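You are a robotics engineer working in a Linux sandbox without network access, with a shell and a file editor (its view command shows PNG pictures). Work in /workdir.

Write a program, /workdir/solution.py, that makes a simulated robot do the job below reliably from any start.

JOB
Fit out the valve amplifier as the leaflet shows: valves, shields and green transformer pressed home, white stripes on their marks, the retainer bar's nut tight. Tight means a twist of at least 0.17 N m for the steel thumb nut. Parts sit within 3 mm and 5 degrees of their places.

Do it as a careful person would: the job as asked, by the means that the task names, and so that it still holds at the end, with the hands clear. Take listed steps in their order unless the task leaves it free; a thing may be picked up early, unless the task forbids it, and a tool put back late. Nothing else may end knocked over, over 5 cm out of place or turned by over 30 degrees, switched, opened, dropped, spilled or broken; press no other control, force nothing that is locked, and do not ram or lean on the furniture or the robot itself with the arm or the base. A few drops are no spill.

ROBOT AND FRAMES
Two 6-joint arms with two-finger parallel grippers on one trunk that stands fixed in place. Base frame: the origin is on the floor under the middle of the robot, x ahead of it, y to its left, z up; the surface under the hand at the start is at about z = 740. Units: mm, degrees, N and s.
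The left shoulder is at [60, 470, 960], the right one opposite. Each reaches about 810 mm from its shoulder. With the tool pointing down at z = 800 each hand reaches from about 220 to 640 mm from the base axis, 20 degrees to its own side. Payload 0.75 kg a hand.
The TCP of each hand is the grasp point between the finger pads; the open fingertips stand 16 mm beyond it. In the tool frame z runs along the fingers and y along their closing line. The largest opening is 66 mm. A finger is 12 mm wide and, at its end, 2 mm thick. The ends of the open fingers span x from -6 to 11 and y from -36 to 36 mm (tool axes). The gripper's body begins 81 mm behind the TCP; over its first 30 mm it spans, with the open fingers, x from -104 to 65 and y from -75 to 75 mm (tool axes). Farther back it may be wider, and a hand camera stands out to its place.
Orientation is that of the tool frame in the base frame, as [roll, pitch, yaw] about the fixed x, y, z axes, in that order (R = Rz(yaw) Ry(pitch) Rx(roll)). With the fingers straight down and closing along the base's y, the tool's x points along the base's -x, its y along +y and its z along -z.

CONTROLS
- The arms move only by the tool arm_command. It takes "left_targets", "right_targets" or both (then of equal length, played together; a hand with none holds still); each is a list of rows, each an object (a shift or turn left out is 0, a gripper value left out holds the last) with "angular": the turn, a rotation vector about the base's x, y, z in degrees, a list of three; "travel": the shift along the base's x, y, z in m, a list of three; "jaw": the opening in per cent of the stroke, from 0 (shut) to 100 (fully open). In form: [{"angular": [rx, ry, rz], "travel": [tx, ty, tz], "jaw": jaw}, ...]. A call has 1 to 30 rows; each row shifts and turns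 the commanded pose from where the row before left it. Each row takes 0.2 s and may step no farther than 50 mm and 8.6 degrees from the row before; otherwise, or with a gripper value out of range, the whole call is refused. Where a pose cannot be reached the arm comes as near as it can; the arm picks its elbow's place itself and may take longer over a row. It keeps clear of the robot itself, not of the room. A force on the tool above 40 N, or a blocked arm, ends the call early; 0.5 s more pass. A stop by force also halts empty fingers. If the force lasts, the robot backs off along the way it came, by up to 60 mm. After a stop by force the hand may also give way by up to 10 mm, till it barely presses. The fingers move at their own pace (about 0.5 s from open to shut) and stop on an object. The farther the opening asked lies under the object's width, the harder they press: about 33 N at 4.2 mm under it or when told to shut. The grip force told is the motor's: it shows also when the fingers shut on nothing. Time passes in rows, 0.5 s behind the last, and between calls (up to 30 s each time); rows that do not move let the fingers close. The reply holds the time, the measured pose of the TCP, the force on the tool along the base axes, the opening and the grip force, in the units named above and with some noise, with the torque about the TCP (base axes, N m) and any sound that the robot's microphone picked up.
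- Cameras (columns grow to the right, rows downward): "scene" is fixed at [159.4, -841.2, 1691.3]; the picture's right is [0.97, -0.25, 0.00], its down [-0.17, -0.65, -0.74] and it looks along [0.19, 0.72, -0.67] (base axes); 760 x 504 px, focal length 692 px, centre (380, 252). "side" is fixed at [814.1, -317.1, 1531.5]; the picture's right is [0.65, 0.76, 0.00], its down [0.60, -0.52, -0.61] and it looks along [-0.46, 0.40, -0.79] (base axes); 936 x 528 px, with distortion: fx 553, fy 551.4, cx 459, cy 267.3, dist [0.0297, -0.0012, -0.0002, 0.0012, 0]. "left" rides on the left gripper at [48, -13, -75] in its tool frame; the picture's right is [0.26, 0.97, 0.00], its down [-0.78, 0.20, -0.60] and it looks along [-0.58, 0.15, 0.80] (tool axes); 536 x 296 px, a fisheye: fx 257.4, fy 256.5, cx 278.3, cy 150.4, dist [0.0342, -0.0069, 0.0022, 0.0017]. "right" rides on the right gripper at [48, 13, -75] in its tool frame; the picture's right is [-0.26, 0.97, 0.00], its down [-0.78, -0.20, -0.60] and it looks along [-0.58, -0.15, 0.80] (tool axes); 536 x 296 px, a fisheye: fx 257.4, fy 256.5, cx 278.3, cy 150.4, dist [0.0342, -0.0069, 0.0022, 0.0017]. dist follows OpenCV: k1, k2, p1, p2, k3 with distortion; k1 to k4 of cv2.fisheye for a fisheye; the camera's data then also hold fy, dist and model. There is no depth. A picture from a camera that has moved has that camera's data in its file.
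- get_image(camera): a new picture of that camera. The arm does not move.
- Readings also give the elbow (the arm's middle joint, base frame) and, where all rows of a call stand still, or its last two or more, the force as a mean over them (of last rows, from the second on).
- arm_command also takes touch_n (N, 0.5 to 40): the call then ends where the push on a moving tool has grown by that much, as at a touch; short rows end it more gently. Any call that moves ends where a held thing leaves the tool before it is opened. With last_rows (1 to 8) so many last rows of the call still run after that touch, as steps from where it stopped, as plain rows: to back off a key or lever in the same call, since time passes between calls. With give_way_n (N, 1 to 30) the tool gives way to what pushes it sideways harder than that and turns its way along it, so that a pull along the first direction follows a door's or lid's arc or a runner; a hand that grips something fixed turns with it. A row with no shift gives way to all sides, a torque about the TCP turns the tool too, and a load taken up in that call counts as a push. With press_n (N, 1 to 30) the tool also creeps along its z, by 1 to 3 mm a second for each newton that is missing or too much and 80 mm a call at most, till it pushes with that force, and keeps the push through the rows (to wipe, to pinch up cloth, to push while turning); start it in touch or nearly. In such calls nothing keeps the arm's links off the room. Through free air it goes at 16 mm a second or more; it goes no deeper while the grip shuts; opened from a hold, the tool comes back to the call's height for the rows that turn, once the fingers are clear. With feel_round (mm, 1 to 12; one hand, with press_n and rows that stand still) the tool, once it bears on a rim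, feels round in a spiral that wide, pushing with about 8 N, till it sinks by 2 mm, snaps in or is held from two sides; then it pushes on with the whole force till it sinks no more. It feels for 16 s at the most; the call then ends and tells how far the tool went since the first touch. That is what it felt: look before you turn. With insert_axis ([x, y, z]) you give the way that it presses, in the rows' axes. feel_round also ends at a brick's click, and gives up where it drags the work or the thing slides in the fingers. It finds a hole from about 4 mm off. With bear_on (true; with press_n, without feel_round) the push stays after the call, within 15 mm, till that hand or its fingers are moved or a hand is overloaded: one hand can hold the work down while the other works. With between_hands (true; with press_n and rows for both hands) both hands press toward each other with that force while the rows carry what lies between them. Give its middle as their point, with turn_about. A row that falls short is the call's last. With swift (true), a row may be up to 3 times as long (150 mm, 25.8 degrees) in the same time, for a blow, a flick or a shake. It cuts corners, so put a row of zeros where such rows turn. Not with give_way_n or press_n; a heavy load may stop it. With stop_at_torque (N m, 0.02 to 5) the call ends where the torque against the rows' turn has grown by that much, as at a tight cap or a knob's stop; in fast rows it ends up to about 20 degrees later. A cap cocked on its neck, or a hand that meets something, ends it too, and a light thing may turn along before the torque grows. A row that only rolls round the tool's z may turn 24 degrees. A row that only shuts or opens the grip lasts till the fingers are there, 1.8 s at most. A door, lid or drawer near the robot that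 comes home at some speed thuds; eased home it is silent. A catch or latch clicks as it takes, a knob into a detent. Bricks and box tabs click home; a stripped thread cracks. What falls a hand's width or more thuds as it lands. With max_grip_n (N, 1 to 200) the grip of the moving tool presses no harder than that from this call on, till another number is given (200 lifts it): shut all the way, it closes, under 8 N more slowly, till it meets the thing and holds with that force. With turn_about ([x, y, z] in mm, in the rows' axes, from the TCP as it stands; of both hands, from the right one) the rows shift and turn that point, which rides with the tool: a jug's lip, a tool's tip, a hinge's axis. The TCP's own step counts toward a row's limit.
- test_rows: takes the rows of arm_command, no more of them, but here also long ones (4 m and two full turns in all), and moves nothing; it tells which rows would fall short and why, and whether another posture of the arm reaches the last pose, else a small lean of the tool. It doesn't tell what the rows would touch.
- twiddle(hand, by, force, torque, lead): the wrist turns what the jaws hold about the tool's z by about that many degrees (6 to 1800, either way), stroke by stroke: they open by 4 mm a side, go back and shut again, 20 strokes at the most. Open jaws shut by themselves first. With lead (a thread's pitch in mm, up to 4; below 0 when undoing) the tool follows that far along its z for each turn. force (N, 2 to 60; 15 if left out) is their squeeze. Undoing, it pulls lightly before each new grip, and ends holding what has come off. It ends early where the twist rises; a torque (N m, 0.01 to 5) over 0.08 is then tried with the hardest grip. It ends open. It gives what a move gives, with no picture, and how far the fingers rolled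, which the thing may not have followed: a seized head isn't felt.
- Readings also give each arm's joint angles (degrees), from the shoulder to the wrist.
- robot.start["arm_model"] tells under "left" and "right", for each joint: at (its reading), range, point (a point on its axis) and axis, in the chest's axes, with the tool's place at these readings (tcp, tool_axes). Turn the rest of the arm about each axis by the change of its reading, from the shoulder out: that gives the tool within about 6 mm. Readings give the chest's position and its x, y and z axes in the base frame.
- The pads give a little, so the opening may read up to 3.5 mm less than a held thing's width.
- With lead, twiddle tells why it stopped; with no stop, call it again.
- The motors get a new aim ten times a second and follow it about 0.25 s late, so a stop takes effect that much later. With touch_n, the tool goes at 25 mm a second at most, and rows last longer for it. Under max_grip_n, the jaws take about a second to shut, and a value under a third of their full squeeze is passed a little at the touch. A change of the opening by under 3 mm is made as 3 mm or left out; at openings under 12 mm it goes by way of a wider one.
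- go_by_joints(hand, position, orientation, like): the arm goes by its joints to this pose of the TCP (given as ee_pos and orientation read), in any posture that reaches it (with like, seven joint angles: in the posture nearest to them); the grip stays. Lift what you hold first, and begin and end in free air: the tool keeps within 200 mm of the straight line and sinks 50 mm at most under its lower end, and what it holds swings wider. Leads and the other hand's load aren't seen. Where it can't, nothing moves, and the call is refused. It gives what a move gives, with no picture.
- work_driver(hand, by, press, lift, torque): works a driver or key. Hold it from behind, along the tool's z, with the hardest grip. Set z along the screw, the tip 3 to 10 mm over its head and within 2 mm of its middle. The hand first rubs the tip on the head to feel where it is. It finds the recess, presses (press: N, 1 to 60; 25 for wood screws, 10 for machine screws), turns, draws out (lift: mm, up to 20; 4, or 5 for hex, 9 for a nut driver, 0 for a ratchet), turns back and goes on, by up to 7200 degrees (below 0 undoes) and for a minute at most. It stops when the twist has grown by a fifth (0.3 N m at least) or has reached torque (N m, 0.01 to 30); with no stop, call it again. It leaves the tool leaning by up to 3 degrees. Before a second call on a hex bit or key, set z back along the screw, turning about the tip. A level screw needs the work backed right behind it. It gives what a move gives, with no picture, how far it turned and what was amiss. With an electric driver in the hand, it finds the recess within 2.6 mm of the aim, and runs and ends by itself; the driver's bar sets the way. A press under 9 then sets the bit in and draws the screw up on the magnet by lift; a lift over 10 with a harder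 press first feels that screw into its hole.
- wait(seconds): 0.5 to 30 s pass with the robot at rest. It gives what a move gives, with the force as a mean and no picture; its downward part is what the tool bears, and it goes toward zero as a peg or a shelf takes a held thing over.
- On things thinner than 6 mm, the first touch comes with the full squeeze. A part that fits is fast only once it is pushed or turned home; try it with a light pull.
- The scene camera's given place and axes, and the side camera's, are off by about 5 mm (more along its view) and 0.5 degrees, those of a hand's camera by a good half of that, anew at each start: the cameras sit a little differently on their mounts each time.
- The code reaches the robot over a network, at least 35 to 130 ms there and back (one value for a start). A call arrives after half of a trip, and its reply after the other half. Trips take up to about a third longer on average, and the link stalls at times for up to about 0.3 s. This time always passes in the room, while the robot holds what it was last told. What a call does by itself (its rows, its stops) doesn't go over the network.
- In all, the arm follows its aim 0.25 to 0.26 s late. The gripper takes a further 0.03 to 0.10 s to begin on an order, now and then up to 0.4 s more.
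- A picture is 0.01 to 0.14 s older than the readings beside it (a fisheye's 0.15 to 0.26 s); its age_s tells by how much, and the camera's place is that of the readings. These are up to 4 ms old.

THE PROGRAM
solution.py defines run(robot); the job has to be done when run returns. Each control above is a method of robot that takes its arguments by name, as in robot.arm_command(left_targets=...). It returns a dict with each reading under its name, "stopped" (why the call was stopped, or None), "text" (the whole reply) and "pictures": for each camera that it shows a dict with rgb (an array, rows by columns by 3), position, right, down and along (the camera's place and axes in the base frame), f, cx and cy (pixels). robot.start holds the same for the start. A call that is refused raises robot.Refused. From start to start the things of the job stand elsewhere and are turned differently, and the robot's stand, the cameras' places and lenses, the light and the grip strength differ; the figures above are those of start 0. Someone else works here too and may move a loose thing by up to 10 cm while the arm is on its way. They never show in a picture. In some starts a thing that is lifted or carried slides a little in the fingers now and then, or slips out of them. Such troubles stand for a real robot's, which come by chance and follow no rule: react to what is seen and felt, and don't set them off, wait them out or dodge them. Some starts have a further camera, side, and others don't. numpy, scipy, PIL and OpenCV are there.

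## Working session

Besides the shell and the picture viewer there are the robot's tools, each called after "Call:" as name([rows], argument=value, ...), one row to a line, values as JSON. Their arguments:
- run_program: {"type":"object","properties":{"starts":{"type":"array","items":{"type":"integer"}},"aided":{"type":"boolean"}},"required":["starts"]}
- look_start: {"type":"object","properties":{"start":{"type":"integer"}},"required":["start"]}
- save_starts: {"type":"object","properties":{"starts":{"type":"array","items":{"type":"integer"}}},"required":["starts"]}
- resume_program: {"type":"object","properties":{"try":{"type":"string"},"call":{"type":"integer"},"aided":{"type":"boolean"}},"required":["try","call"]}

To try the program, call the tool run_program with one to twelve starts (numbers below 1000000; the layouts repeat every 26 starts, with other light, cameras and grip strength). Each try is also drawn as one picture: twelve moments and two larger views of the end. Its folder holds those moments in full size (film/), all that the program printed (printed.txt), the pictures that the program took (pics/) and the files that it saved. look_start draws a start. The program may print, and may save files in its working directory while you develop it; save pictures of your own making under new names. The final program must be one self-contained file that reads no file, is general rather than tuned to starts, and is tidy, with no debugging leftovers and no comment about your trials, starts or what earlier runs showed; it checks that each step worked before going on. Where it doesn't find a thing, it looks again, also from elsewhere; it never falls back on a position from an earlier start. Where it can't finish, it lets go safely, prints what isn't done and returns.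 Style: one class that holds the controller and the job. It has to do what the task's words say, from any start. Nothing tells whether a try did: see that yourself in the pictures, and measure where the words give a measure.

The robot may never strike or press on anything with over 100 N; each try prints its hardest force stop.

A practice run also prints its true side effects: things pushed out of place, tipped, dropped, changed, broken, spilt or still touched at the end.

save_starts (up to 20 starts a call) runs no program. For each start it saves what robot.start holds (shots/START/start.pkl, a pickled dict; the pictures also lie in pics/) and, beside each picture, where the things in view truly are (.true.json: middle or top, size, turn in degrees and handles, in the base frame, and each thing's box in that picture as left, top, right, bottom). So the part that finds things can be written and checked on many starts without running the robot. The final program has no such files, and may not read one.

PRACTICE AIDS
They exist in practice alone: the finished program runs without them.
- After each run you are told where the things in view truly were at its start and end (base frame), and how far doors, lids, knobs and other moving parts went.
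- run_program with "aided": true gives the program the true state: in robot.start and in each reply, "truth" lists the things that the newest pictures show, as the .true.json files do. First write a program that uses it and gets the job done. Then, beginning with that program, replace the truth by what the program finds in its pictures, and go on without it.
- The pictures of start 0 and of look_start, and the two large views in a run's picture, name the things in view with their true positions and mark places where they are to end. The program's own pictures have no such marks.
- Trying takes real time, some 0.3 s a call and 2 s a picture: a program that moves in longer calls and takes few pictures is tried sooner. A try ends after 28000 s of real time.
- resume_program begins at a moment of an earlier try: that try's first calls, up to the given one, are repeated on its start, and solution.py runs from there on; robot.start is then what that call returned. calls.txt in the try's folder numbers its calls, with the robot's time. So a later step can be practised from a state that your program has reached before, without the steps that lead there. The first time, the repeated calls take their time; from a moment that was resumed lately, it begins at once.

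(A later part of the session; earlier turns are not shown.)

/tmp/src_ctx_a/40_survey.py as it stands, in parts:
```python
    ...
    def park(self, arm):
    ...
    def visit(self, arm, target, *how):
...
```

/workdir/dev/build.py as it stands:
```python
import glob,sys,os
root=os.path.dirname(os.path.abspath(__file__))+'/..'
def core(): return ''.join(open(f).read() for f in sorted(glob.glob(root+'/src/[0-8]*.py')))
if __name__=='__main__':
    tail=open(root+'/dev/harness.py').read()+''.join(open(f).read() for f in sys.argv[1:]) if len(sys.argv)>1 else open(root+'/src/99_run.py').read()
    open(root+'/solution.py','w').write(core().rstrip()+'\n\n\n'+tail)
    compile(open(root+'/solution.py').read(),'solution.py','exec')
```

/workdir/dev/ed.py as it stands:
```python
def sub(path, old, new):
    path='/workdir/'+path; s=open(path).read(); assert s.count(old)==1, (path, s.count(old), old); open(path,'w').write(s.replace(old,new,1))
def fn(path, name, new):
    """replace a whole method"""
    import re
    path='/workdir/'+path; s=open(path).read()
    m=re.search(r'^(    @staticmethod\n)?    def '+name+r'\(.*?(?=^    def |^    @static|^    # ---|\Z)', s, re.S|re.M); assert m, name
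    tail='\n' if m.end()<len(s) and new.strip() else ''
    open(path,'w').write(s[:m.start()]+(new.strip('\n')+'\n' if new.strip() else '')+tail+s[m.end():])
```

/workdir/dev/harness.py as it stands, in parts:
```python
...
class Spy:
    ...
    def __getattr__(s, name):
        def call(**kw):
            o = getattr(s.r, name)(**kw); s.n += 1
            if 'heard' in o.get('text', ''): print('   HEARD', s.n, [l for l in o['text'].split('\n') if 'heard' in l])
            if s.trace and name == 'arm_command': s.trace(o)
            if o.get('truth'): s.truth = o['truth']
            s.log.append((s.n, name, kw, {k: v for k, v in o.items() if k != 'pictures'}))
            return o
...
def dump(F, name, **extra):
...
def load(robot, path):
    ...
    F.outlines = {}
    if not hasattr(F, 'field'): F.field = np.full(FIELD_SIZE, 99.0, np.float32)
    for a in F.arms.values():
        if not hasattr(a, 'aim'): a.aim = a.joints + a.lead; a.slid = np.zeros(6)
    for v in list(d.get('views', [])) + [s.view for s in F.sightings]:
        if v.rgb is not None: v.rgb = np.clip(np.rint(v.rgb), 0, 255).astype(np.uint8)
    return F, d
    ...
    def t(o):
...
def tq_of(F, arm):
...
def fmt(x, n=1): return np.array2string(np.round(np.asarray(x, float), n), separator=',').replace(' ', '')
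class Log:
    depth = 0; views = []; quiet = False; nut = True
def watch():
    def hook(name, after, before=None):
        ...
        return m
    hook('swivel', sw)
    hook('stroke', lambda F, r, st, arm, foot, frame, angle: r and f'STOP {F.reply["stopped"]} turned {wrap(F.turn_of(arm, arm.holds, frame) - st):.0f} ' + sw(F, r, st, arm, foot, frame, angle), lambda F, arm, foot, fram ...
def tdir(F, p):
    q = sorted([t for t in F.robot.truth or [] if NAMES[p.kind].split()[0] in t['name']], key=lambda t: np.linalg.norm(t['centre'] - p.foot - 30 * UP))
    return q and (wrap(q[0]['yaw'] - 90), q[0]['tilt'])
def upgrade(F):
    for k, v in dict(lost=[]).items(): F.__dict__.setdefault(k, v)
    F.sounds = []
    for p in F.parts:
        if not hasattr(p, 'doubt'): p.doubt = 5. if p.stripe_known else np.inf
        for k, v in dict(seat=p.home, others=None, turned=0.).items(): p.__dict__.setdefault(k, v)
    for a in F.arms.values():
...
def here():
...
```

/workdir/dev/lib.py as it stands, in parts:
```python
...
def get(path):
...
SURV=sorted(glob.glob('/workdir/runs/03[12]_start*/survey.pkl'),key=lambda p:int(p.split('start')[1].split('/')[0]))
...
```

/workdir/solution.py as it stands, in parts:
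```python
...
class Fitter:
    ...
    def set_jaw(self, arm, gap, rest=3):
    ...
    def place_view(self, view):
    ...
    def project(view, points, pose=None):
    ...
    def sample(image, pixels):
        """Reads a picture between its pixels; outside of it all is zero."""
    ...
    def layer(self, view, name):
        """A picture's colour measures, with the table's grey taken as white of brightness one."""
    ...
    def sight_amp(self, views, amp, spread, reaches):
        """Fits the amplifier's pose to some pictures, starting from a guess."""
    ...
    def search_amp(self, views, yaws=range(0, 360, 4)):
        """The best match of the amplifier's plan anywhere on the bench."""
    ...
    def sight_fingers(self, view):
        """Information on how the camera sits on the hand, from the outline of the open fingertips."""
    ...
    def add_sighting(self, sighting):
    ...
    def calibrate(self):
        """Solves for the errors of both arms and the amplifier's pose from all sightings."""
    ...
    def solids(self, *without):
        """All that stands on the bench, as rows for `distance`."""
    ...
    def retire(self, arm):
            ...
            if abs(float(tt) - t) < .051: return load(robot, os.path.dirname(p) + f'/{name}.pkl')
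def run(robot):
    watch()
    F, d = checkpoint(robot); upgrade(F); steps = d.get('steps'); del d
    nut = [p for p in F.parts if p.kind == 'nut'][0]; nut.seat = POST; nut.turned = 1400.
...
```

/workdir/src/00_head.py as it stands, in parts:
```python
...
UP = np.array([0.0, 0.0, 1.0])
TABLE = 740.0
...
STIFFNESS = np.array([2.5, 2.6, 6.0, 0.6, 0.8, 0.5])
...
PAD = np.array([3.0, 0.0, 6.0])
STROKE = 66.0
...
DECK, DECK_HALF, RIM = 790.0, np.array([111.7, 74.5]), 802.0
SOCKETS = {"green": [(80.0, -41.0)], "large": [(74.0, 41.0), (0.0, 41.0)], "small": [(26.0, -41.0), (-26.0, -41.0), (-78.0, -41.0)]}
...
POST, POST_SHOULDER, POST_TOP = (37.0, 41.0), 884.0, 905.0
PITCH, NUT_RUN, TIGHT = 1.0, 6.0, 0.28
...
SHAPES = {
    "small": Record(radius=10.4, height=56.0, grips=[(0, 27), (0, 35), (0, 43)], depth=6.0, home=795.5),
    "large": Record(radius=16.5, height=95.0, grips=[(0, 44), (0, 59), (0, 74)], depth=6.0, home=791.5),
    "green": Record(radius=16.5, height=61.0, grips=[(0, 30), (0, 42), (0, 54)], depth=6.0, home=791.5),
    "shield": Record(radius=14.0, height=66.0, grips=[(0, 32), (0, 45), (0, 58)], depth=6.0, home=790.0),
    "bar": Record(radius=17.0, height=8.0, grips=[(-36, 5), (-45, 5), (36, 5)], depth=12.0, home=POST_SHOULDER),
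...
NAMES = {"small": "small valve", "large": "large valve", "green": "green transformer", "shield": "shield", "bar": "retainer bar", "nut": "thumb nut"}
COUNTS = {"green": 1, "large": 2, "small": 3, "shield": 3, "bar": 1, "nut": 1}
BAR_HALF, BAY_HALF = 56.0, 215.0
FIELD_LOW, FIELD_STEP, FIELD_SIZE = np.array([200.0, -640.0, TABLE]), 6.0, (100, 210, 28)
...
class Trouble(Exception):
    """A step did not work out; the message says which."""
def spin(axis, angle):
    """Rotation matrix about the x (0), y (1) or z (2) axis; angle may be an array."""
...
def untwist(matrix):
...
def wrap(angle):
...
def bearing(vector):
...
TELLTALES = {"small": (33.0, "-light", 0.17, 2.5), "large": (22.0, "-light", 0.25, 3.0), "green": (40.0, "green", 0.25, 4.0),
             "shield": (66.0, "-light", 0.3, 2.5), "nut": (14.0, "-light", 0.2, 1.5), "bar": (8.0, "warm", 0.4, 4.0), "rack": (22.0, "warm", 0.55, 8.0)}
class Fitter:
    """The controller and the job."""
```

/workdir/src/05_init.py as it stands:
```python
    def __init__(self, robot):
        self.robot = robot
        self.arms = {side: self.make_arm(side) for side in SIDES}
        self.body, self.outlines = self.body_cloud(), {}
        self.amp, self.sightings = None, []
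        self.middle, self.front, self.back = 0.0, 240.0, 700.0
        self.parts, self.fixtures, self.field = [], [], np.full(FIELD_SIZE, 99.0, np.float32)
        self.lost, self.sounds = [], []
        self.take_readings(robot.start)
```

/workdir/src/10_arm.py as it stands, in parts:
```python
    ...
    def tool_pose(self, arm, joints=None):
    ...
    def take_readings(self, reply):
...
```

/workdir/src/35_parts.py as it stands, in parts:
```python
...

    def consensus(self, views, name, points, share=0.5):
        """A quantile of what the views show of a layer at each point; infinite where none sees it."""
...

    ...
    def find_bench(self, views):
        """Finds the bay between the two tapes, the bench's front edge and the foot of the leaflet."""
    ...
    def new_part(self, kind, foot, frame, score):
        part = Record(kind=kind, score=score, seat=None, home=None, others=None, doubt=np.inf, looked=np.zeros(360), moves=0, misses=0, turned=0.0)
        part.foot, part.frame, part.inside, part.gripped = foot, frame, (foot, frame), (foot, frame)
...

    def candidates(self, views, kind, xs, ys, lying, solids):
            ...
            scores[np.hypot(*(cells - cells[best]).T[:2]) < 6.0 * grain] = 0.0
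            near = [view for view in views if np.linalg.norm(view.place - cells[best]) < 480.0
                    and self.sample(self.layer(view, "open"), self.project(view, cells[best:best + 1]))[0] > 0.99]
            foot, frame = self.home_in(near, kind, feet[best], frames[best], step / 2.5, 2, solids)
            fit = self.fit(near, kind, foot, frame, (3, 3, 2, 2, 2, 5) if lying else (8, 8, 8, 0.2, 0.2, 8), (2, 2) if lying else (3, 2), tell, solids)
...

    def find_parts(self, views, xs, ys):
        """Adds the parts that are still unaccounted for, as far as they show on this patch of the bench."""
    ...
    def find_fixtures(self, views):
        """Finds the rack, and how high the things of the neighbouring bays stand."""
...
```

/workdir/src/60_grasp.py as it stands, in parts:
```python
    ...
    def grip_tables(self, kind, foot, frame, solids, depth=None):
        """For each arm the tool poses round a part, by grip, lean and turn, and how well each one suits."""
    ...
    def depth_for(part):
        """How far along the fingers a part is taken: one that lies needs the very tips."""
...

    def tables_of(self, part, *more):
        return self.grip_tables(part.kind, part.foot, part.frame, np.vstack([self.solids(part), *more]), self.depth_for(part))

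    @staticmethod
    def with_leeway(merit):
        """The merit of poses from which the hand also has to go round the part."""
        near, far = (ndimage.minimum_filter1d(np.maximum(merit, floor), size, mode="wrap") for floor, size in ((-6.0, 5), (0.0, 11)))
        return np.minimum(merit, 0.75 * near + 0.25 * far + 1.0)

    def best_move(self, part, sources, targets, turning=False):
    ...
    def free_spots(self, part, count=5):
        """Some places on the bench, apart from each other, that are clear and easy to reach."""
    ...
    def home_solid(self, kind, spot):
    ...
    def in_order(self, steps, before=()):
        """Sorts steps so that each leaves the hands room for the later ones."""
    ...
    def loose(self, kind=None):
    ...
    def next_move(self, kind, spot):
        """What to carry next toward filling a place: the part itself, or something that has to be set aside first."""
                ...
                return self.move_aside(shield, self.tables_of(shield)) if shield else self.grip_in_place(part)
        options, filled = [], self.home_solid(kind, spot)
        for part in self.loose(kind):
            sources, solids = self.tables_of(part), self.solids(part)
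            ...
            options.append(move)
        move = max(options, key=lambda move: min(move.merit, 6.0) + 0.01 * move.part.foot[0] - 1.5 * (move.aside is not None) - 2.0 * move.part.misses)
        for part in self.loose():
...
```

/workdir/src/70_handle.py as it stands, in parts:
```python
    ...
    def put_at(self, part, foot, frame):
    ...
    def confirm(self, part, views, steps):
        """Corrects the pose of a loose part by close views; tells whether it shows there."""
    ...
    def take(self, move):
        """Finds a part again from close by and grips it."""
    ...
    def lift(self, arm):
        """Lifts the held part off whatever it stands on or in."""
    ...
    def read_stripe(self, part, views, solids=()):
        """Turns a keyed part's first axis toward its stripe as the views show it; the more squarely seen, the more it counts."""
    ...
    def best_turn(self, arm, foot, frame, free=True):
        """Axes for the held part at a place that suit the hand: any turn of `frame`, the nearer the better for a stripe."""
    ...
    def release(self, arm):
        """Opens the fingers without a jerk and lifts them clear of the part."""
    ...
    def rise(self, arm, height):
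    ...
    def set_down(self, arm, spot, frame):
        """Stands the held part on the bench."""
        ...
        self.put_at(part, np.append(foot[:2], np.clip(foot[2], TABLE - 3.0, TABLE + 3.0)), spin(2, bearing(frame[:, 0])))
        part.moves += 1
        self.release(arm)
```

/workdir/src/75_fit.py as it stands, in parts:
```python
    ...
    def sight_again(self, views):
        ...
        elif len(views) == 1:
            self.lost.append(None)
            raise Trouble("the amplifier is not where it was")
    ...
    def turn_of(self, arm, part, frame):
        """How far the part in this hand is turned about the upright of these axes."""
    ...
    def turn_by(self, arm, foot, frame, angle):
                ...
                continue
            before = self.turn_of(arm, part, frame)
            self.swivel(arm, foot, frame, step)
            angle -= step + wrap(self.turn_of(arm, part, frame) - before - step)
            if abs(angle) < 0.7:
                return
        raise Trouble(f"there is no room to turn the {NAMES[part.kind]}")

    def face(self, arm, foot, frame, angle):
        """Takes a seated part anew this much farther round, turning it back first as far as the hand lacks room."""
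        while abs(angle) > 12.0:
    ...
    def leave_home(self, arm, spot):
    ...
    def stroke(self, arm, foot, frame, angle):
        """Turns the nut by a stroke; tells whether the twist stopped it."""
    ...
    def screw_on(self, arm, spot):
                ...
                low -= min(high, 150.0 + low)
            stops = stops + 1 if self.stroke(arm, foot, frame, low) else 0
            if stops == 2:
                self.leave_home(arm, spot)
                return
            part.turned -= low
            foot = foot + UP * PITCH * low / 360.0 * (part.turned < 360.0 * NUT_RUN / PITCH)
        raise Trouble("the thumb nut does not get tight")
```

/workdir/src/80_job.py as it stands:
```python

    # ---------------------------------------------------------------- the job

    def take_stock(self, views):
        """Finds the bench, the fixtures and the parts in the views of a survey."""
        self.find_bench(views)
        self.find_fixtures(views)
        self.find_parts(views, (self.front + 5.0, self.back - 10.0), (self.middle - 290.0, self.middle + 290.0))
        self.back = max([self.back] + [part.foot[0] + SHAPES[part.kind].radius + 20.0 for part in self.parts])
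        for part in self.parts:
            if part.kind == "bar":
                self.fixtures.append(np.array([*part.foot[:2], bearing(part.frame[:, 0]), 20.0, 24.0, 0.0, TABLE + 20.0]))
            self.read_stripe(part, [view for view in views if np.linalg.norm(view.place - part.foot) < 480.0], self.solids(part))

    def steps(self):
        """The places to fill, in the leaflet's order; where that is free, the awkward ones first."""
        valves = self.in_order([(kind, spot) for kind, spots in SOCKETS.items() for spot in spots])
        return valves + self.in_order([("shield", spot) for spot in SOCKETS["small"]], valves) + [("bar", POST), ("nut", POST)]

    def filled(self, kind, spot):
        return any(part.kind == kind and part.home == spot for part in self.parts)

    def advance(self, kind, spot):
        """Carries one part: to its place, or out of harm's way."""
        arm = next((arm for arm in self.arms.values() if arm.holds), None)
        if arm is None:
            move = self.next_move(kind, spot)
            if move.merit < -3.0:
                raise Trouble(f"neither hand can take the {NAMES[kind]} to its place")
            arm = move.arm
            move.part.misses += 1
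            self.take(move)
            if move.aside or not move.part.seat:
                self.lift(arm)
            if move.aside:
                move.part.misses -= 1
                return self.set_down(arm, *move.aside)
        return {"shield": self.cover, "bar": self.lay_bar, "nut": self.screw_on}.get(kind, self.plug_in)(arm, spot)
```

View /workdir/runs/043_start0/film.png

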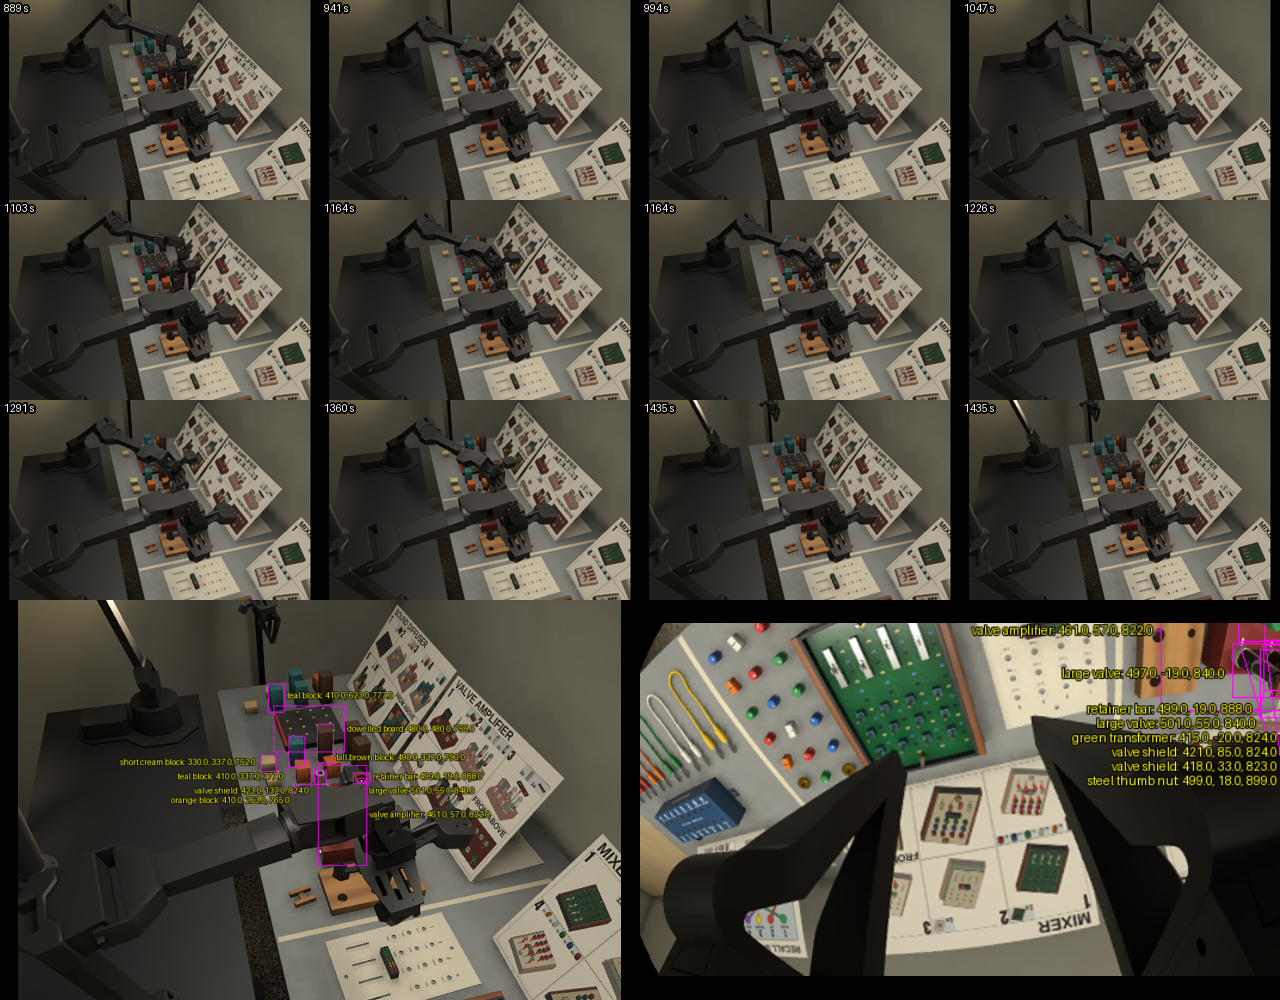

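```bash
cd /workdir/dev; export PYTHONPATH=$PYTHONPATH:.; cat > tr4.py <<'EOF'
from lib import *
F,d=get(glob.glob('/workdir/runs/'+sys.argv[1]+'.pkl')[0]); a,b=int(sys.argv[2]),int(sys.argv[3])
for n,name,kw,r in d['log']:
    if n>b or n<a: continue
    if name=='get_image':
        T=r.get('truth') or []; print(n,'image',kw,[(t['name'][:7],t['centre'][2],t['tilt']) for t in T if t['centre'][2]>815 and 'ampl' not in t['name']]); continue
    side='left' if 'left_targets' in kw else 'right'; arm=F.arms[side]
    F.take_readings(r); P,A=F.tool_pose(arm); rows=kw.get(arm.side+'_targets',[]); f=lambda v,n=1:' '.join(f'%6.{n}f'%x for x in v)
    print(n,side[0],'%2d'%len(rows),'cmd',f(sum(np.array(x['travel'])*1000 for x in rows)),'| pad',f(P+A@PAD),'| F',f(r[arm.side+'_force']),'Tz %5.2f'%r[side+'_torque'][2],'| tq/k',f(tq_of(F,arm)/STIFFNESS,2),'gap',arm.gap,[l for l in r['text'].split('\n') if 'heard' in l] or '', r['stopped'] or '')
    if len(sys.argv)>4: print(r['text'])
EOF
python3 tr4.py '043*/m1' 904 925; python3 tr4.py '043*/m1' 917 917 t; tail -8 ../runs/043_start0/calls.txt | cut -c1-200; python3 - <<'EOF'
from lib import *
F,d=get('/workdir/runs/043_start0/m1.pkl')
print([(n,r['stopped']) for n,name,kw,r in d['log'] if r.get('stopped')])
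print([r['truth'] for n,name,kw,r in d['log'] if r.get('truth')][-1])
EOF
```

```text
904 l  3 cmd    0.0    0.0    0.0 | pad  490.6   15.2  909.3 | F   13.3  -18.0    0.3 Tz  0.13 | tq/k   0.20  -1.19   0.02   0.23  -0.52   0.23 gap 23.8  
905 l 19 cmd    3.3    9.9  -35.8 | pad  495.8   20.6  909.4 | F  -14.6   11.3   -0.4 Tz  0.20 | tq/k  -0.00   0.97  -0.01   0.20   0.59   0.04 gap 22.8  
906 image {'camera': 'side'} [('retaine', 888.0, 0), ('large v', 840.0, 0), ('large v', 840.0, 0), ('small v', 824.0, 0), ('green t', 824.0, 0), ('valve s', 824.0, 0), ('valve s', 824.0, 0), ('valve s', 823.0, 0), ('steel t', 899.0, 0)]
907 l  2 cmd    4.0   -1.4    5.9 | pad  495.9   20.5  909.4 | F  -17.0   14.4   -0.2 Tz  0.01 | tq/k   0.13   1.05  -0.08  -0.43   0.03  -0.14 gap 22.8  
908 l  2 cmd    0.0    0.0    0.0 | pad  497.0   19.8  909.4 | F   -5.6    4.7    2.8 Tz -0.15 | tq/k  -0.03   0.82   0.05   0.22  -0.52   0.03 gap 47.8  
909 l  3 cmd    1.8   -0.5   43.7 | pad  499.5   18.3  935.5 | F  -10.1    8.9   -7.4 Tz  0.11 | tq/k   0.18  -0.70  -0.30  -0.12   0.45   0.02 gap 47.8  
910 l  1 cmd    0.0    0.0    0.0 | pad  499.9   18.5  935.8 | F   -1.2    1.2   -4.2 Tz  0.03 | tq/k   0.05  -0.80  -0.20  -0.15   0.09  -0.06 gap 47.8  
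911 l 24 cmd   -5.9   -6.7  -13.9 | pad  492.4   14.9  927.6 | F  -16.2   22.2   -2.5 Tz  0.20 | tq/k  -0.08   0.84  -0.18  -0.17  -0.52  -0.05 gap 47.8  
912 l  5 cmd   -2.0    0.3    3.5 | pad  491.6   14.1  910.5 | F   18.2  -27.6    0.8 Tz  0.17 | tq/k  -0.13  -1.60   0.06  -0.15  -0.48  -0.01 gap 47.8  
913 l  2 cmd   -0.7    3.7  -26.6 | pad  490.6   17.0  905.8 | F    6.1  -10.0    3.2 Tz -0.11 | tq/k  -0.21   0.20   0.22  -0.13   0.24  -0.01 gap 47.8  
914 l  2 cmd    1.3   -2.5   23.8 | pad  490.3   17.3  906.0 | F   -4.2    6.4   -8.0 Tz -0.16 | tq/k  -0.01  -1.25  -0.37   0.14   0.47  -0.00 gap 47.8  
915 l  2 cmd    0.5   -1.0    2.2 | pad  491.1   16.2  908.3 | F   -3.4    4.8   -7.9 Tz -0.12 | tq/k  -0.06  -1.34  -0.37   0.15   0.34   0.02 gap 47.8  
916 l  3 cmd    0.0    0.0    0.0 | pad  490.9   15.2  908.8 | F    6.1   -9.2   -0.1 Tz  0.12 | tq/k  -0.01  -0.68  -0.03   0.15  -0.42   0.13 gap 24.0  
917 l 19 cmd    1.7    8.1  -33.9 | pad  493.7   21.0  908.9 | F   14.4  -11.3    6.8 Tz -0.27 | tq/k   0.14   0.37   0.44  -0.03  -0.55   0.23 gap 22.8  stopped in row 14 (left hand): the torque grew by the amount asked; the commanded pose is now the measured one
918 image {'camera': 'side'} [('retaine', 888.0, 0), ('large v', 840.0, 0), ('large v', 840.0, 0), ('small v', 824.0, 0), ('green t', 824.0, 0), ('valve s', 824.0, 0), ('valve s', 824.0, 0), ('valve s', 823.0, 0), ('steel t', 899.0, 0)]
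919 l  6 cmd    1.4    0.6  -14.3 | pad  494.1   20.5  908.9 | F   15.2  -11.4    6.1 Tz -0.38 | tq/k   0.17   0.19   0.39   0.09  -0.64   0.45 gap 22.8  stopped in row 3 (left hand): the torque grew by the amount asked; the commanded pose is now the measured one
920 image {'camera': 'side'} [('retaine', 888.0, 0), ('large v', 840.0, 0), ('large v', 840.0, 0), ('small v', 824.0, 0), ('green t', 824.0, 0), ('valve s', 824.0, 0), ('valve s', 824.0, 0), ('valve s', 823.0, 0), ('steel t', 899.0, 0)]
921 l  2 cmd    0.0   -0.0   -6.7 | pad  494.0   20.8  909.0 | F  -13.0   10.6   -0.5 Tz -0.11 | tq/k  -0.19   0.92  -0.08  -0.10   0.58   0.39 gap 22.8  
922 l  2 cmd    0.0    0.0    0.0 | pad  493.3   21.6  908.7 | F  -18.6   15.8   -3.8 Tz  0.11 | tq/k  -0.05   0.56  -0.33  -0.09   0.51  -0.03 gap 47.8  
923 l  3 cmd    0.5    1.0   43.2 | pad  493.1   22.0  925.5 | F   -3.2    3.0   -8.2 Tz  0.07 | tq/k   0.06  -1.32  -0.37  -0.14   0.50   0.02 gap 47.8  
917 l 19 cmd    1.7    8.1  -33.9 | pad  493.7   21.0  908.9 | F   14.4  -11.3    6.8 Tz -0.27 | tq/k   0.14   0.37   0.44  -0.03  -0.55   0.23 gap 22.8  stopped in row 14 (left hand): the torque grew by the amount asked; the commanded pose is now the measured one
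t: 1426.0
left_ee_pos: [494.4, 19.1, 911.8]
left_orientation: [176.2, 28.4, 100.5]
left_force: [14.4, -11.3, 6.8]
left_torque: [0.2, 0.33, -0.27]
left_gripper_width: 22.8
left_gripper_force: 33.0
left_joint angles: [41.7, 42.4, 0.0, 58.0, 16.9, 55.5, -43.6]
left_elbow: [244.0, 306.0, 1141.0]
right_ee_pos: [369.3, -425.6, 1089.8]
right_orientation: [177.5, 12.6, 179.4]
right_force: [-1.0, -0.3, 0.5]
right_torque: [0.01, 0.03, 0.0]
right_gripper_width: 44.2
right_gripper_force: 0.0
right_joint angles: [7.7, -17.0, 0.0, 103.1, 0.7, 81.2, 8.0]
right_elbow: [28.8, -474.0, 1263.9]
left joints allow a turn about the tool's z of: [130.0, -210.0]
chest position: [-0.1, 0.1, 960.0]
chest axes: [[1.0, 0.0, 0.0002], [0.0, 1.0, -0.0001], [-0.0002, 0.0001, 1.0]]
stops so far: 1, the hardest at 40 N
stopped in row 14 (left hand): the torque grew by the amount asked; the commanded pose is now the measured one
918 1426.1 s get_image
919 1427.2 s arm_command
920 1427.2 s get_image
921 1428.2 s arm_command
922 1429.3 s arm_command
923 1430.5 s arm_command
924 1431.5 s arm_command
925 1434.8 s arm_command
[(896, 'stopped in row 2 (left hand): the force on the tool passed its limit at 40 N (the readings are from after the stop); the commanded pose is now the measured one'), (917, 'stopped in row 14 (left hand): the torque grew by the amount asked; the commanded pose is now the measured one'), (919, 'stopped in row 3 (left hand): the torque grew by the amount asked; the commanded pose is now the measured one')]
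[{'name': 'valve amplifier', 'centre': [461.0, 57.0, 822.0], 'size': [224.0, 150.0, 165.0], 'yaw': -93.0, 'tilt': 0, 'foot_top_z': [740.0, 905.0]}, {'name': 'retainer bar', 'centre': [499.0, 19.0, 888.0], 'size': [112.0, 34.0, 8.0], 'yaw': -93.0, 'tilt': 0, 'foot_top_z': [884.0, 892.0]}, {'name': 'large valve', 'centre': [497.0, -19.0, 840.0], 'size': [33.0, 33.0, 95.0], 'yaw': -91.0, 'tilt': 0, 'foot_top_z': [792.0, 887.0]}, {'name': 'large valve', 'centre': [501.0, 55.0, 840.0], 'size': [33.0, 33.0, 95.0], 'yaw': -94.0, 'tilt': 0, 'foot_top_z': [792.0, 887.0]}, {'name': 'small valve', 'centre': [418.0, 33.0, 824.0], 'size': [21.0, 21.0, 56.0], 'yaw': 151.0, 'tilt': 0, 'foot_top_z': [796.0, 852.0]}, {'name': 'green transformer', 'centre': [415.0, -20.0, 824.0], 'size': [33.0, 33.0, 61.0], 'yaw': -94.0, 'tilt': 0, 'foot_top_z': [793.0, 854.0]}, {'name': 'valve shield', 'centre': [423.0, 137.0, 824.0], 'size': [28.0, 28.0, 66.0], 'yaw': 22.0, 'tilt': 0, 'foot_top_z': [791.0, 857.0]}, {'name': 'valve shield', 'centre': [421.0, 85.0, 824.0], 'size': [28.0, 28.0, 66.0], 'yaw': 163.0, 'tilt': 0, 'foot_top_z': [791.0, 857.0]}, {'name': 'valve shield', 'centre': [418.0, 33.0, 823.0], 'size': [28.0, 28.0, 66.0], 'yaw': 73.0, 'tilt': 0, 'foot_top_z': [790.0, 856.0]}, {'name': 'steel thumb nut', 'centre': [499.0, 18.0, 899.0], 'size': [24.0, 24.0, 14.0], 'yaw': -31.0, 'tilt': 0, 'foot_top_z': [892.0, 906.0]}, {'name': 'valve rack', 'centre': [469.0, -131.0, 751.0], 'size': [110.0, 210.0, 22.0], 'yaw': -90.0, 'tilt': 0, 'foot_top_z': [740.0, 762.0]}, {'name': 'amplifier leaflet', 'centre': [767.0, 37.0, 873.0], 'size': [420.0, 193.0, 265.0], 'yaw': -86.0, 'tilt': 0, 'foot_top_z': [740.0, 1005.0]}, {'name': 'tall brown block', 'centre': [570.0, 263.0, 790.0], 'size': [38.0, 38.0, 100.0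], 'yaw': -86.0, 'tilt': 0, 'foot_top_z': [740.0, 840.0]}, {'name': 'orange block', 'centre': [490.0, 263.0, 765.0], 'size': [38.0, 38.0, 50.0], 'yaw': -88.0, 'tilt': 0, 'foot_top_z': [740.0, 790.0]}, {'name': 'wooden rest', 'centre': [317.0, -125.0, 746.0], 'size': [48.0, 39.0, 12.0], 'yaw': 10.0, 'tilt': 0, 'foot_top_z': [740.0, 752.0]}, {'name': 'orange block', 'centre': [410.0, 263.0, 765.0], 'size': [38.0, 38.0, 50.0], 'yaw': -94.0, 'tilt': 0, 'foot_top_z': [740.0, 790.0]}]
```

```bash
cd /workdir/dev; export PYTHONPATH=$PYTHONPATH:.; cat > /tmp/ed2.py <<'EOF'
from ed import *
fn('src/40_survey.py', 'survey', '''
    def sweep(self, arm, turn=0.0):
        """Views of this arm's half of the bench."""
        views = []
        for row, (y, heading) in enumerate(((215.0, 15.0), (90.0, 40.0), (-35.0, 20.0))):
            for x in (290.0, 400.0, 510.0, 630.0)[::-1 if row % 2 else 1]:
                views += self.visit(arm, (x, -y * arm.sign, TABLE), (heading + turn) * arm.sign, -12.0, 310.0)
        return views

    def circle_round(self, arm, target):
        """Views of one place from four sides."""
        outward, views = bearing(target - arm.shoulder), []
        for turn, lean, distance in ((55, -10, 270), (15, 35, 240), (-35, 25, 250), (-60, -10, 270)):
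            views += self.visit(arm, target, outward - turn * arm.sign, lean, distance, 24.0)
        return views

    def survey(self):
        """Looks the bench over with both hands, finds the amplifier and calibrates the arms on it."""
        views = []
        self.park(self.arms["right"])
        for arm in self.arms.values():
            own = self.sweep(arm)
            for view in own[::4]:
                self.sight_fingers(view)
            self.amp = self.search_amp(own)
            own += self.circle_round(arm, self.amp[0])
            self.park(arm)
            for view in own:
                self.place_view(view)
                guess = self.search_amp([view], bearing(self.amp[1][:, 0]) + np.arange(-8.0, 9.0, 4.0))
                sighting = self.sight_amp([view], guess, (10, 3), (6, 3, 2, 1.5))
                if sighting.share > 0.75 and sighting.count > 100 and np.linalg.norm(sighting.amp[0] - self.amp[0]) < 45:
                    self.add_sighting(sighting)
                view.layers.clear()
            views += own
        if not self.sightings:
            raise Trouble("the amplifier was not found")
        self.calibrate()
        self.calibrate()
        for view in views:
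            self.place_view(view)
        return views

    def follow_amp(self, views):
        """Finds the amplifier again, in case it has been moved, and with it the parts that sit in it."""
        views = sorted(views, key=lambda view: np.linalg.norm(self.project(view, self.amp[0]) - (view.centre[0], 90.0)))[:10]
        best = max((self.sight_amp(views, guess, (10, 3), (7, 4, 2, 1.5)) for guess in (self.amp, self.search_amp(views))), key=lambda found: found.share)
        if best.share > 0.45 and np.linalg.norm(best.amp[0] - self.amp[0]) + np.linalg.norm(untwist(best.amp[1] @ self.amp[1].T)) > 4.0:
            old, self.amp = self.amp, (np.append(best.amp[0][:2], DECK), spin(2, bearing(best.amp[1][:, 0])))
            turn = self.amp[1] @ old[1].T
            for part in self.parts:
                if part.seat:
                    self.put_at(part, self.amp[0] + turn @ (part.foot - old[0]), turn @ part.frame)

    def find_loose(self, views):
        """Adds the missing parts that these views show, and reads their stripes."""
        known = len(self.parts)
        self.find_parts(views, (self.front + 5.0, self.back - 10.0), (self.middle - 290.0, self.middle + 290.0))
        for part in self.parts[known:]:
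            self.read_stripe(part, self.showing(views, part.foot + TELLTALES[part.kind][0] * part.frame[:, 2]), self.solids(part))

    def look_again(self):
        """Looks the bench over anew, each time from other sides, for what has moved or is missing."""
        views, self.rounds = [], self.rounds + 1
        for arm in self.arms.values():
            self.retire(arm)
        for arm in (arm for arm in self.arms.values() if not arm.holds):
            self.set_jaw(arm, STROKE)
            views += self.sweep(arm, (0.0, -25.0, 25.0)[self.rounds % 3])
            for place in self.lost:
                views += self.circle_round(arm, np.append(place[:2], TABLE + 20.0))
            self.park(arm)
        self.lost = []
        self.follow_amp(views)
        for part in self.loose():
            near = self.showing(views, part.foot + TELLTALES[part.kind][0] * part.frame[:, 2])
            if all(part is not arm.holds for arm in self.arms.values()) and len(near) > 2 and not self.confirm(part, near, 3):
                self.parts = [other for other in self.parts if other is not part]
        self.find_loose(views)
''')
sub('src/35_parts.py', '''            near = [view for view in views if np.linalg.norm(view.place - cells[best]) < 480.0
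                    and self.sample(self.layer(view, "open"), self.project(view, cells[best:best + 1]))[0] > 0.99]
''', '''            near = self.showing(views, cells[best])
''')
sub('src/35_parts.py', '''    def consensus(self''', '''    def showing(self, views, point):
        """The views that have a point near enough and within their open area."""
        return [view for view in views if np.linalg.norm(view.place - point) < 480.0 and self.sample(self.layer(view, "open"), self.project(view, point[None]))[0] > 0.99]

    def consensus(self''')
sub('src/35_parts.py', 'moves=0, misses=0, turned=0.0)', 'moves=0, misses=0, tried=[], turned=0.0)')
sub('src/75_fit.py', 'self.lost.append(None)', 'self.lost.append(self.amp[0])')
sub('src/05_init.py', 'self.lost, self.sounds = [], []', 'self.lost, self.rounds, self.sounds, self.failures = [], 0, [], {}')
fn('src/60_grasp.py', 'tables_of', '''
    def tables_of(self, part, *more):
        """The grips on a part where it is; those that were tried in vain count less."""
        tables = self.grip_tables(part.kind, part.foot, part.frame, np.vstack([self.solids(part), *more]), self.depth_for(part))
        for table in tables:
            for arm, axes in part.tried:
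                table.merit -= 2.0 * (arm is table.arm) * (np.sum(table.axes * axes, axis=(-1, -2)) > 2.8)
        return tables
''')
sub('src/70_handle.py', '''        part.moves += 1
        self.release(arm)
''', '''        part.moves, part.tried = part.moves + 1, []
        self.release(arm)

    def put_away(self, arm):
        """Stands the held part on the free spot that suits the hand best."""
        part = arm.holds
        poses = [(spot, spin(2, yaw)) for spot in self.free_spots(part, 8) for yaw in (range(0, 180, 30) if part.kind == "bar" else [0])]
        if not poses:
            raise Trouble("there is no free spot on the bench")
        self.set_down(arm, *max(poses, key=lambda pose: self.best_turn(arm, *pose)[1]))
''')
sub('src/75_fit.py', '''            stops = stops + 1 if self.stroke(arm, foot, frame, low) else 0
            if stops == 2:
                self.leave_home(arm, spot)
                return
            part.turned -= low
            foot = foot + UP * PITCH * low / 360.0 * (part.turned < 360.0 * NUT_RUN / PITCH)
''', '''            before = self.turn_of(arm, part, frame)
            stops = stops + 1 if self.stroke(arm, foot, frame, low) else 0
            turn = abs(wrap(self.turn_of(arm, part, frame) - before))
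            if stops > 1 and turn < 15.0 and part.turned > 180.0 * NUT_RUN / PITCH:
                self.leave_home(arm, spot)
                return
            part.turned += max(turn, 10.0)
            foot = foot - UP * PITCH * turn / 360.0 * (part.turned < 360.0 * NUT_RUN / PITCH)
''')
open('/workdir/src/80_job.py','w').write('''
    # ---------------------------------------------------------------- the job

    def take_stock(self, views):
        """Finds the bench, the fixtures and the parts in the views of a survey."""
        self.find_bench(views)
        self.find_fixtures(views)
        self.find_loose(views)
        self.back = max([self.back] + [part.foot[0] + SHAPES[part.kind].radius + 20.0 for part in self.parts])
        for bar in self.loose("bar"):
            self.fixtures.append(np.array([*bar.foot[:2], bearing(bar.frame[:, 0]), 20.0, 24.0, 0.0, TABLE + 20.0]))
        self.failures = dict.fromkeys(self.steps(), 0)

    def steps(self):
        """The places to fill, in the leaflet's order; where that is free, the awkward ones first."""
        valves = self.in_order([(kind, spot) for kind, spots in SOCKETS.items() for spot in spots])
        return valves + self.in_order([("shield", spot) for spot in SOCKETS["small"]], valves) + [("bar", POST), ("nut", POST)]

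    def filled(self, kind, spot):
        return any(part.kind == kind and part.home == spot for part in self.parts)

    def advance(self, kind, spot):
        """Carries one part: to its place, or out of harm's way."""
        if self.lost or not any(part.kind == kind and part.seat in (None, spot) for part in self.parts):
            self.look_again()
        arm = next((arm for arm in self.arms.values() if arm.holds), None)
        if arm is None:
            move = self.next_move(kind, spot)
            if move.merit < -3.0:
                raise Trouble(f"neither hand can take the {NAMES[kind]} to its place")
            arm = move.arm
            move.part.tried.append((arm, move.axes))
            self.take(move)
            if move.aside or not move.part.seat:
                self.lift(arm)
            if move.aside:
                return self.set_down(arm, *move.aside)
        elif arm.holds.kind != kind or arm.holds.misses % 2 == 0:
            return self.put_away(arm)
        arm.holds.misses += 1
        return {"shield": self.cover, "bar": self.lay_bar, "nut": self.screw_on}.get(kind, self.plug_in)(arm, spot)

    def recover(self):
        """Gets the hands into free air after a step has gone wrong; a part that is fast is left where it is."""
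        for arm in self.arms.values():
            part, height = arm.holds, self.tool_pose(arm)[0][2]
            if part and part.seat and (part.home or part.turned or part.others is not None):
                self.release(arm)
            elif part and height < 950.0:
                self.lift(arm)
            elif height < 950.0:
                self.rise(arm, min(height + 80.0, 960.0))

    def work(self):
        """Fills place after place; a step that goes wrong is tried again, or later where the order is free."""
        troubled = False
        for _ in range(80):
            left = [step for step in self.failures if not self.filled(*step)]
            step = min(left, key=lambda step: (STAGES[step[0]], self.failures[step] // 3), default=None)
            if step is None or self.failures[step] >= 9:
                return
            try:
                if troubled:
                    self.recover()
                troubled = False
                self.advance(*step)
            except (Trouble, self.robot.Refused) as trouble:
                print(f"{NAMES[step[0]]}: {trouble}")
                self.failures[step], troubled = self.failures[step] + 1, True

    def withdraw(self):
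        """Puts down what the hands still hold and takes them clear."""
        for attempt in range(3):
            try:
                self.recover()
                for arm in self.arms.values():
                    if arm.holds and attempt < 2:
                        self.put_away(arm)
                    self.retire(arm)
                return
            except (Trouble, self.robot.Refused) as trouble:
                print(trouble)

    def run(self):
        try:
            self.take_stock(self.survey())
            self.work()
        except (Trouble, self.robot.Refused) as trouble:
            print(trouble)
        self.withdraw()
        left = {kind: count - sum(part.kind == kind and bool(part.home) for part in self.parts) for kind, count in COUNTS.items()}
        left = ", ".join(f"{count} {NAMES[kind]}" for kind, count in left.items() if count)
        print(f"Not fitted: {left}." if left else "The amplifier is fitted out.")
''')
open('/workdir/src/99_run.py','w').write('''def run(robot):
    Fitter(robot).run()
''')
sub('src/00_head.py', 'BAR_HALF, BAY_HALF', 'STAGES = {"green": 0, "large": 0, "small": 0, "shield": 1, "bar": 2, "nut": 3}\nBAR_HALF, BAY_HALF')
sub('src/60_grasp.py', '''        options, filled = [], self.home_solid(kind, spot)
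''', '''        if not self.loose(kind):
            raise Trouble("it is not to be seen")
        options, filled = [], self.home_solid(kind, spot)
''')
sub('src/60_grasp.py', "- 2.0 * move.part.misses)", "- 0.7 * move.part.misses)")
sub('dev/harness.py', "dict(seat=p.home, others=None, turned=0.)", "dict(seat=p.home, others=None, turned=0., tried=[])")
sub('dev/harness.py', "dict(lost=[])", "dict(lost=[], rounds=0, failures={})")
sub('dev/harness.py', "    for a in F.arms.values():\n        if not hasattr(a, 'view')", "    for a in F.arms.values():\n        a.__dict__.setdefault('amp', F.amp)\n        if not hasattr(a, 'view')")
sub('dev/harness.py', "            if s.trace and name", "            if o.get('stopped') and 'torque' not in o['stopped']: print('   STOPPED', s.n, o['stopped'][:90])\n            if s.trace and name")
sub('dev/harness.py', "nut = True", "nut = False; k = 0")
sub('dev/harness.py', "    hook('swivel', sw)\n", """    hook('swivel', sw)
    def pre(F, kind, spot):
        dump(F, f'm{Log.k}', views=Log.views); Log.views = []; Log.k += 1
    def state(F, r, st, kind, spot):
        return 'state ' + ' '.join(f"{t['name'][:2] + t['name'].split()[-1][:2]}:{t['centre'][2]:.0f}" + (f"/{t['yaw']:.0f}" if t['name'][:2] in ('la', 'gr', 're') or 'ampl' in t['name'] else '') + (f"~{t['tilt']}" if t['tilt'] else '') for t in F.robot.truth or [] if t['centre'][2] > 815 and t['name'][:5] in ('large', 'small', 'green', 'valve', 'retai', 'steel'))
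    hook('advance', state, pre)
    hook('look_again', lambda F, r, st: ' '.join(f'{p.kind}{fmt(p.foot, 0)}{p.score:.2f}' for p in F.loose()))
    hook('take_stock', lambda F, r, st, views: ' '.join(f'{p.kind}{fmt(p.foot, 0)}{p.score:.2f}' for p in F.loose()))
    sus = Fitter.suspect
    Fitter.suspect = staticmethod(lambda parts: (print('   SUSPECTS', [(p.kind, p.seat) for p in parts]), sus(parts)))
""")
EOF
python3 /tmp/ed2.py; cat > e18.py <<'EOF'
def checkpoint(robot):
    import glob, re
    t = robot.start['t']; best = None
    for p in sorted(glob.glob(f'/workdir/runs/*_start{here()}/printed.txt'), reverse=True):
        for name, call, tt in re.findall(r'dump (\S+) call (\d+) t (\S+)', open(p).read()):
            if abs(float(tt) - t) < .051: return load(robot, os.path.dirname(p) + f'/{name}.pkl')
def run(robot):
    watch(); t0 = time.time()
    if robot.start['t'] > 1:
        F, d = checkpoint(robot); upgrade(F)
        if not F.parts: F.take_stock(d['views'])
        if not F.failures: F.failures = dict.fromkeys(d['steps'], 0)
        F.failures = dict.fromkeys(F.failures, 0)
        del d
    else:
        F = Fitter(Spy(robot)); Log.quiet = True; views = F.survey(); dump(F, 'survey', views=views); Log.quiet = False; Log.views = []
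        F.take_stock(views); del views
    try:
        F.work()
    except Exception:
        traceback.print_exc()
    dump(F, f'm{Log.k}', views=Log.views)
    F.withdraw()
    print('END', {k: v for k, v in F.failures.items() if v}, 'left', [s for s in F.failures if not F.filled(*s)], 'real %.0f cpu %.0f' % (time.time() - t0, time.process_time()))
EOF
python3 build.py e18.py; python3 -m pyflakes ../solution.py 2>/dev/null | head; python3 - <<'EOF'
from lib import *
import time
F,d=get(SURV[1]); upgrade(F); t=time.time(); V=d['views']; F.take_stock(V); print(time.time()-t, F.failures, [(p.kind,p.foot.round(),round(p.score,2),p.doubt) for p in F.parts])
t=time.time(); F.follow_amp(V); print(time.time()-t)
for part in F.loose():
    near = F.showing(V, part.foot + TELLTALES[part.kind][0] * part.frame[:, 2]); f=part.foot
    print(part.kind,len(near),F.confirm(part,near,3),part.score,part.foot-f)
print(time.time()-t)
EOF
```

```text
19.693908214569092 {('small', (-78.0, -41.0)): 0, ('small', (-26.0, -41.0)): 0, ('small', (26.0, -41.0)): 0, ('green', (80.0, -41.0)): 0, ('large', (0.0, 41.0)): 0, ('large', (74.0, 41.0)): 0, ('shield', (26.0, -41.0)): 0, ('shield', (-78.0, -41.0)): 0, ('shield', (-26.0, -41.0)): 0, ('bar', (37.0, 41.0)): 0, ('nut', (37.0, 41.0)): 0} [('bar', array([ 315., -106.,  750.]), np.float64(1.09), inf), ('green', array([617., -54., 740.]), np.float64(1.32), inf), ('large', array([ 546., -105.,  752.]), np.float64(1.19), np.float64(8.036426979966258)), ('large', array([ 471., -106.,  752.]), np.float64(1.16), np.float64(4.126943809692021)), ('shield', array([304., 128., 740.]), np.float64(1.18), inf), ('shield', array([311.,  42., 739.]), np.float64(1.17), inf), ('shield', array([303., 205., 740.]), np.float64(1.08), inf), ('small', array([357.,  71.,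 741.]), np.float64(1.12), inf), ('small', array([545., -12., 750.]), np.float64(1.01), inf), ('small', array([ 380., -149.,  741.]), np.float64(0.98), inf), ('nut', array([358., 260., 738.]), np.float64(1.05), inf)]
1.4300734996795654
bar 5 True 1.010635198767722 [-0.24 -0.14  1.21]
green 15 True 1.2771855455655403 [0.15 0.06 0.02]
large 18 True 1.1344288657537973 [-0.01 -0.22 -0.06]
large 16 True 1.1328239627277061 [-0.05 -0.16 -0.03]
shield 4 True 1.1581192638340996 [-0.2  -0.39  0.01]
shield 8 True 1.1307329246588183 [0.31 0.02 0.2 ]
shield 6 True 1.0254773786294127 [ 0.01 -0.36  0.04]
small 11 True 1.0804897722190259 [ 0.16  0.18 -0.31]
small 23 True 0.9384953594249501 [-0.56  0.14  0.61]
small 8 True 0.9228551020814597 [ 0.42 -0.   -1.04]
nut 10 True 0.9479160509090105 [-0.04 -0.28  0.62]
3.479872703552246
```

```bash
cd /workdir/dev; export PYTHONPATH=$PYTHONPATH:.; python3 - <<'EOF'
from ed import *
sub('dev/harness.py', "        dump(F, f'm{Log.k}', views=Log.views); Log.views = []; Log.k += 1\n", "        if sum(F.failures.values()) > Log.cap: raise RuntimeError('cap')\n        dump(F, f'm{Log.k}', views=Log.views); Log.views = []; Log.k += 1\n")
sub('dev/harness.py', "nut = False; k = 0", "nut = False; k = 0; cap = 5")
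EOF
python3 build.py e18.py; df -h /workdir | tail -1; du -sh /workdir/runs
```

```text
/dev/vda        252G  3.8G   78G   5% /
2.2G	/workdir/runs
```

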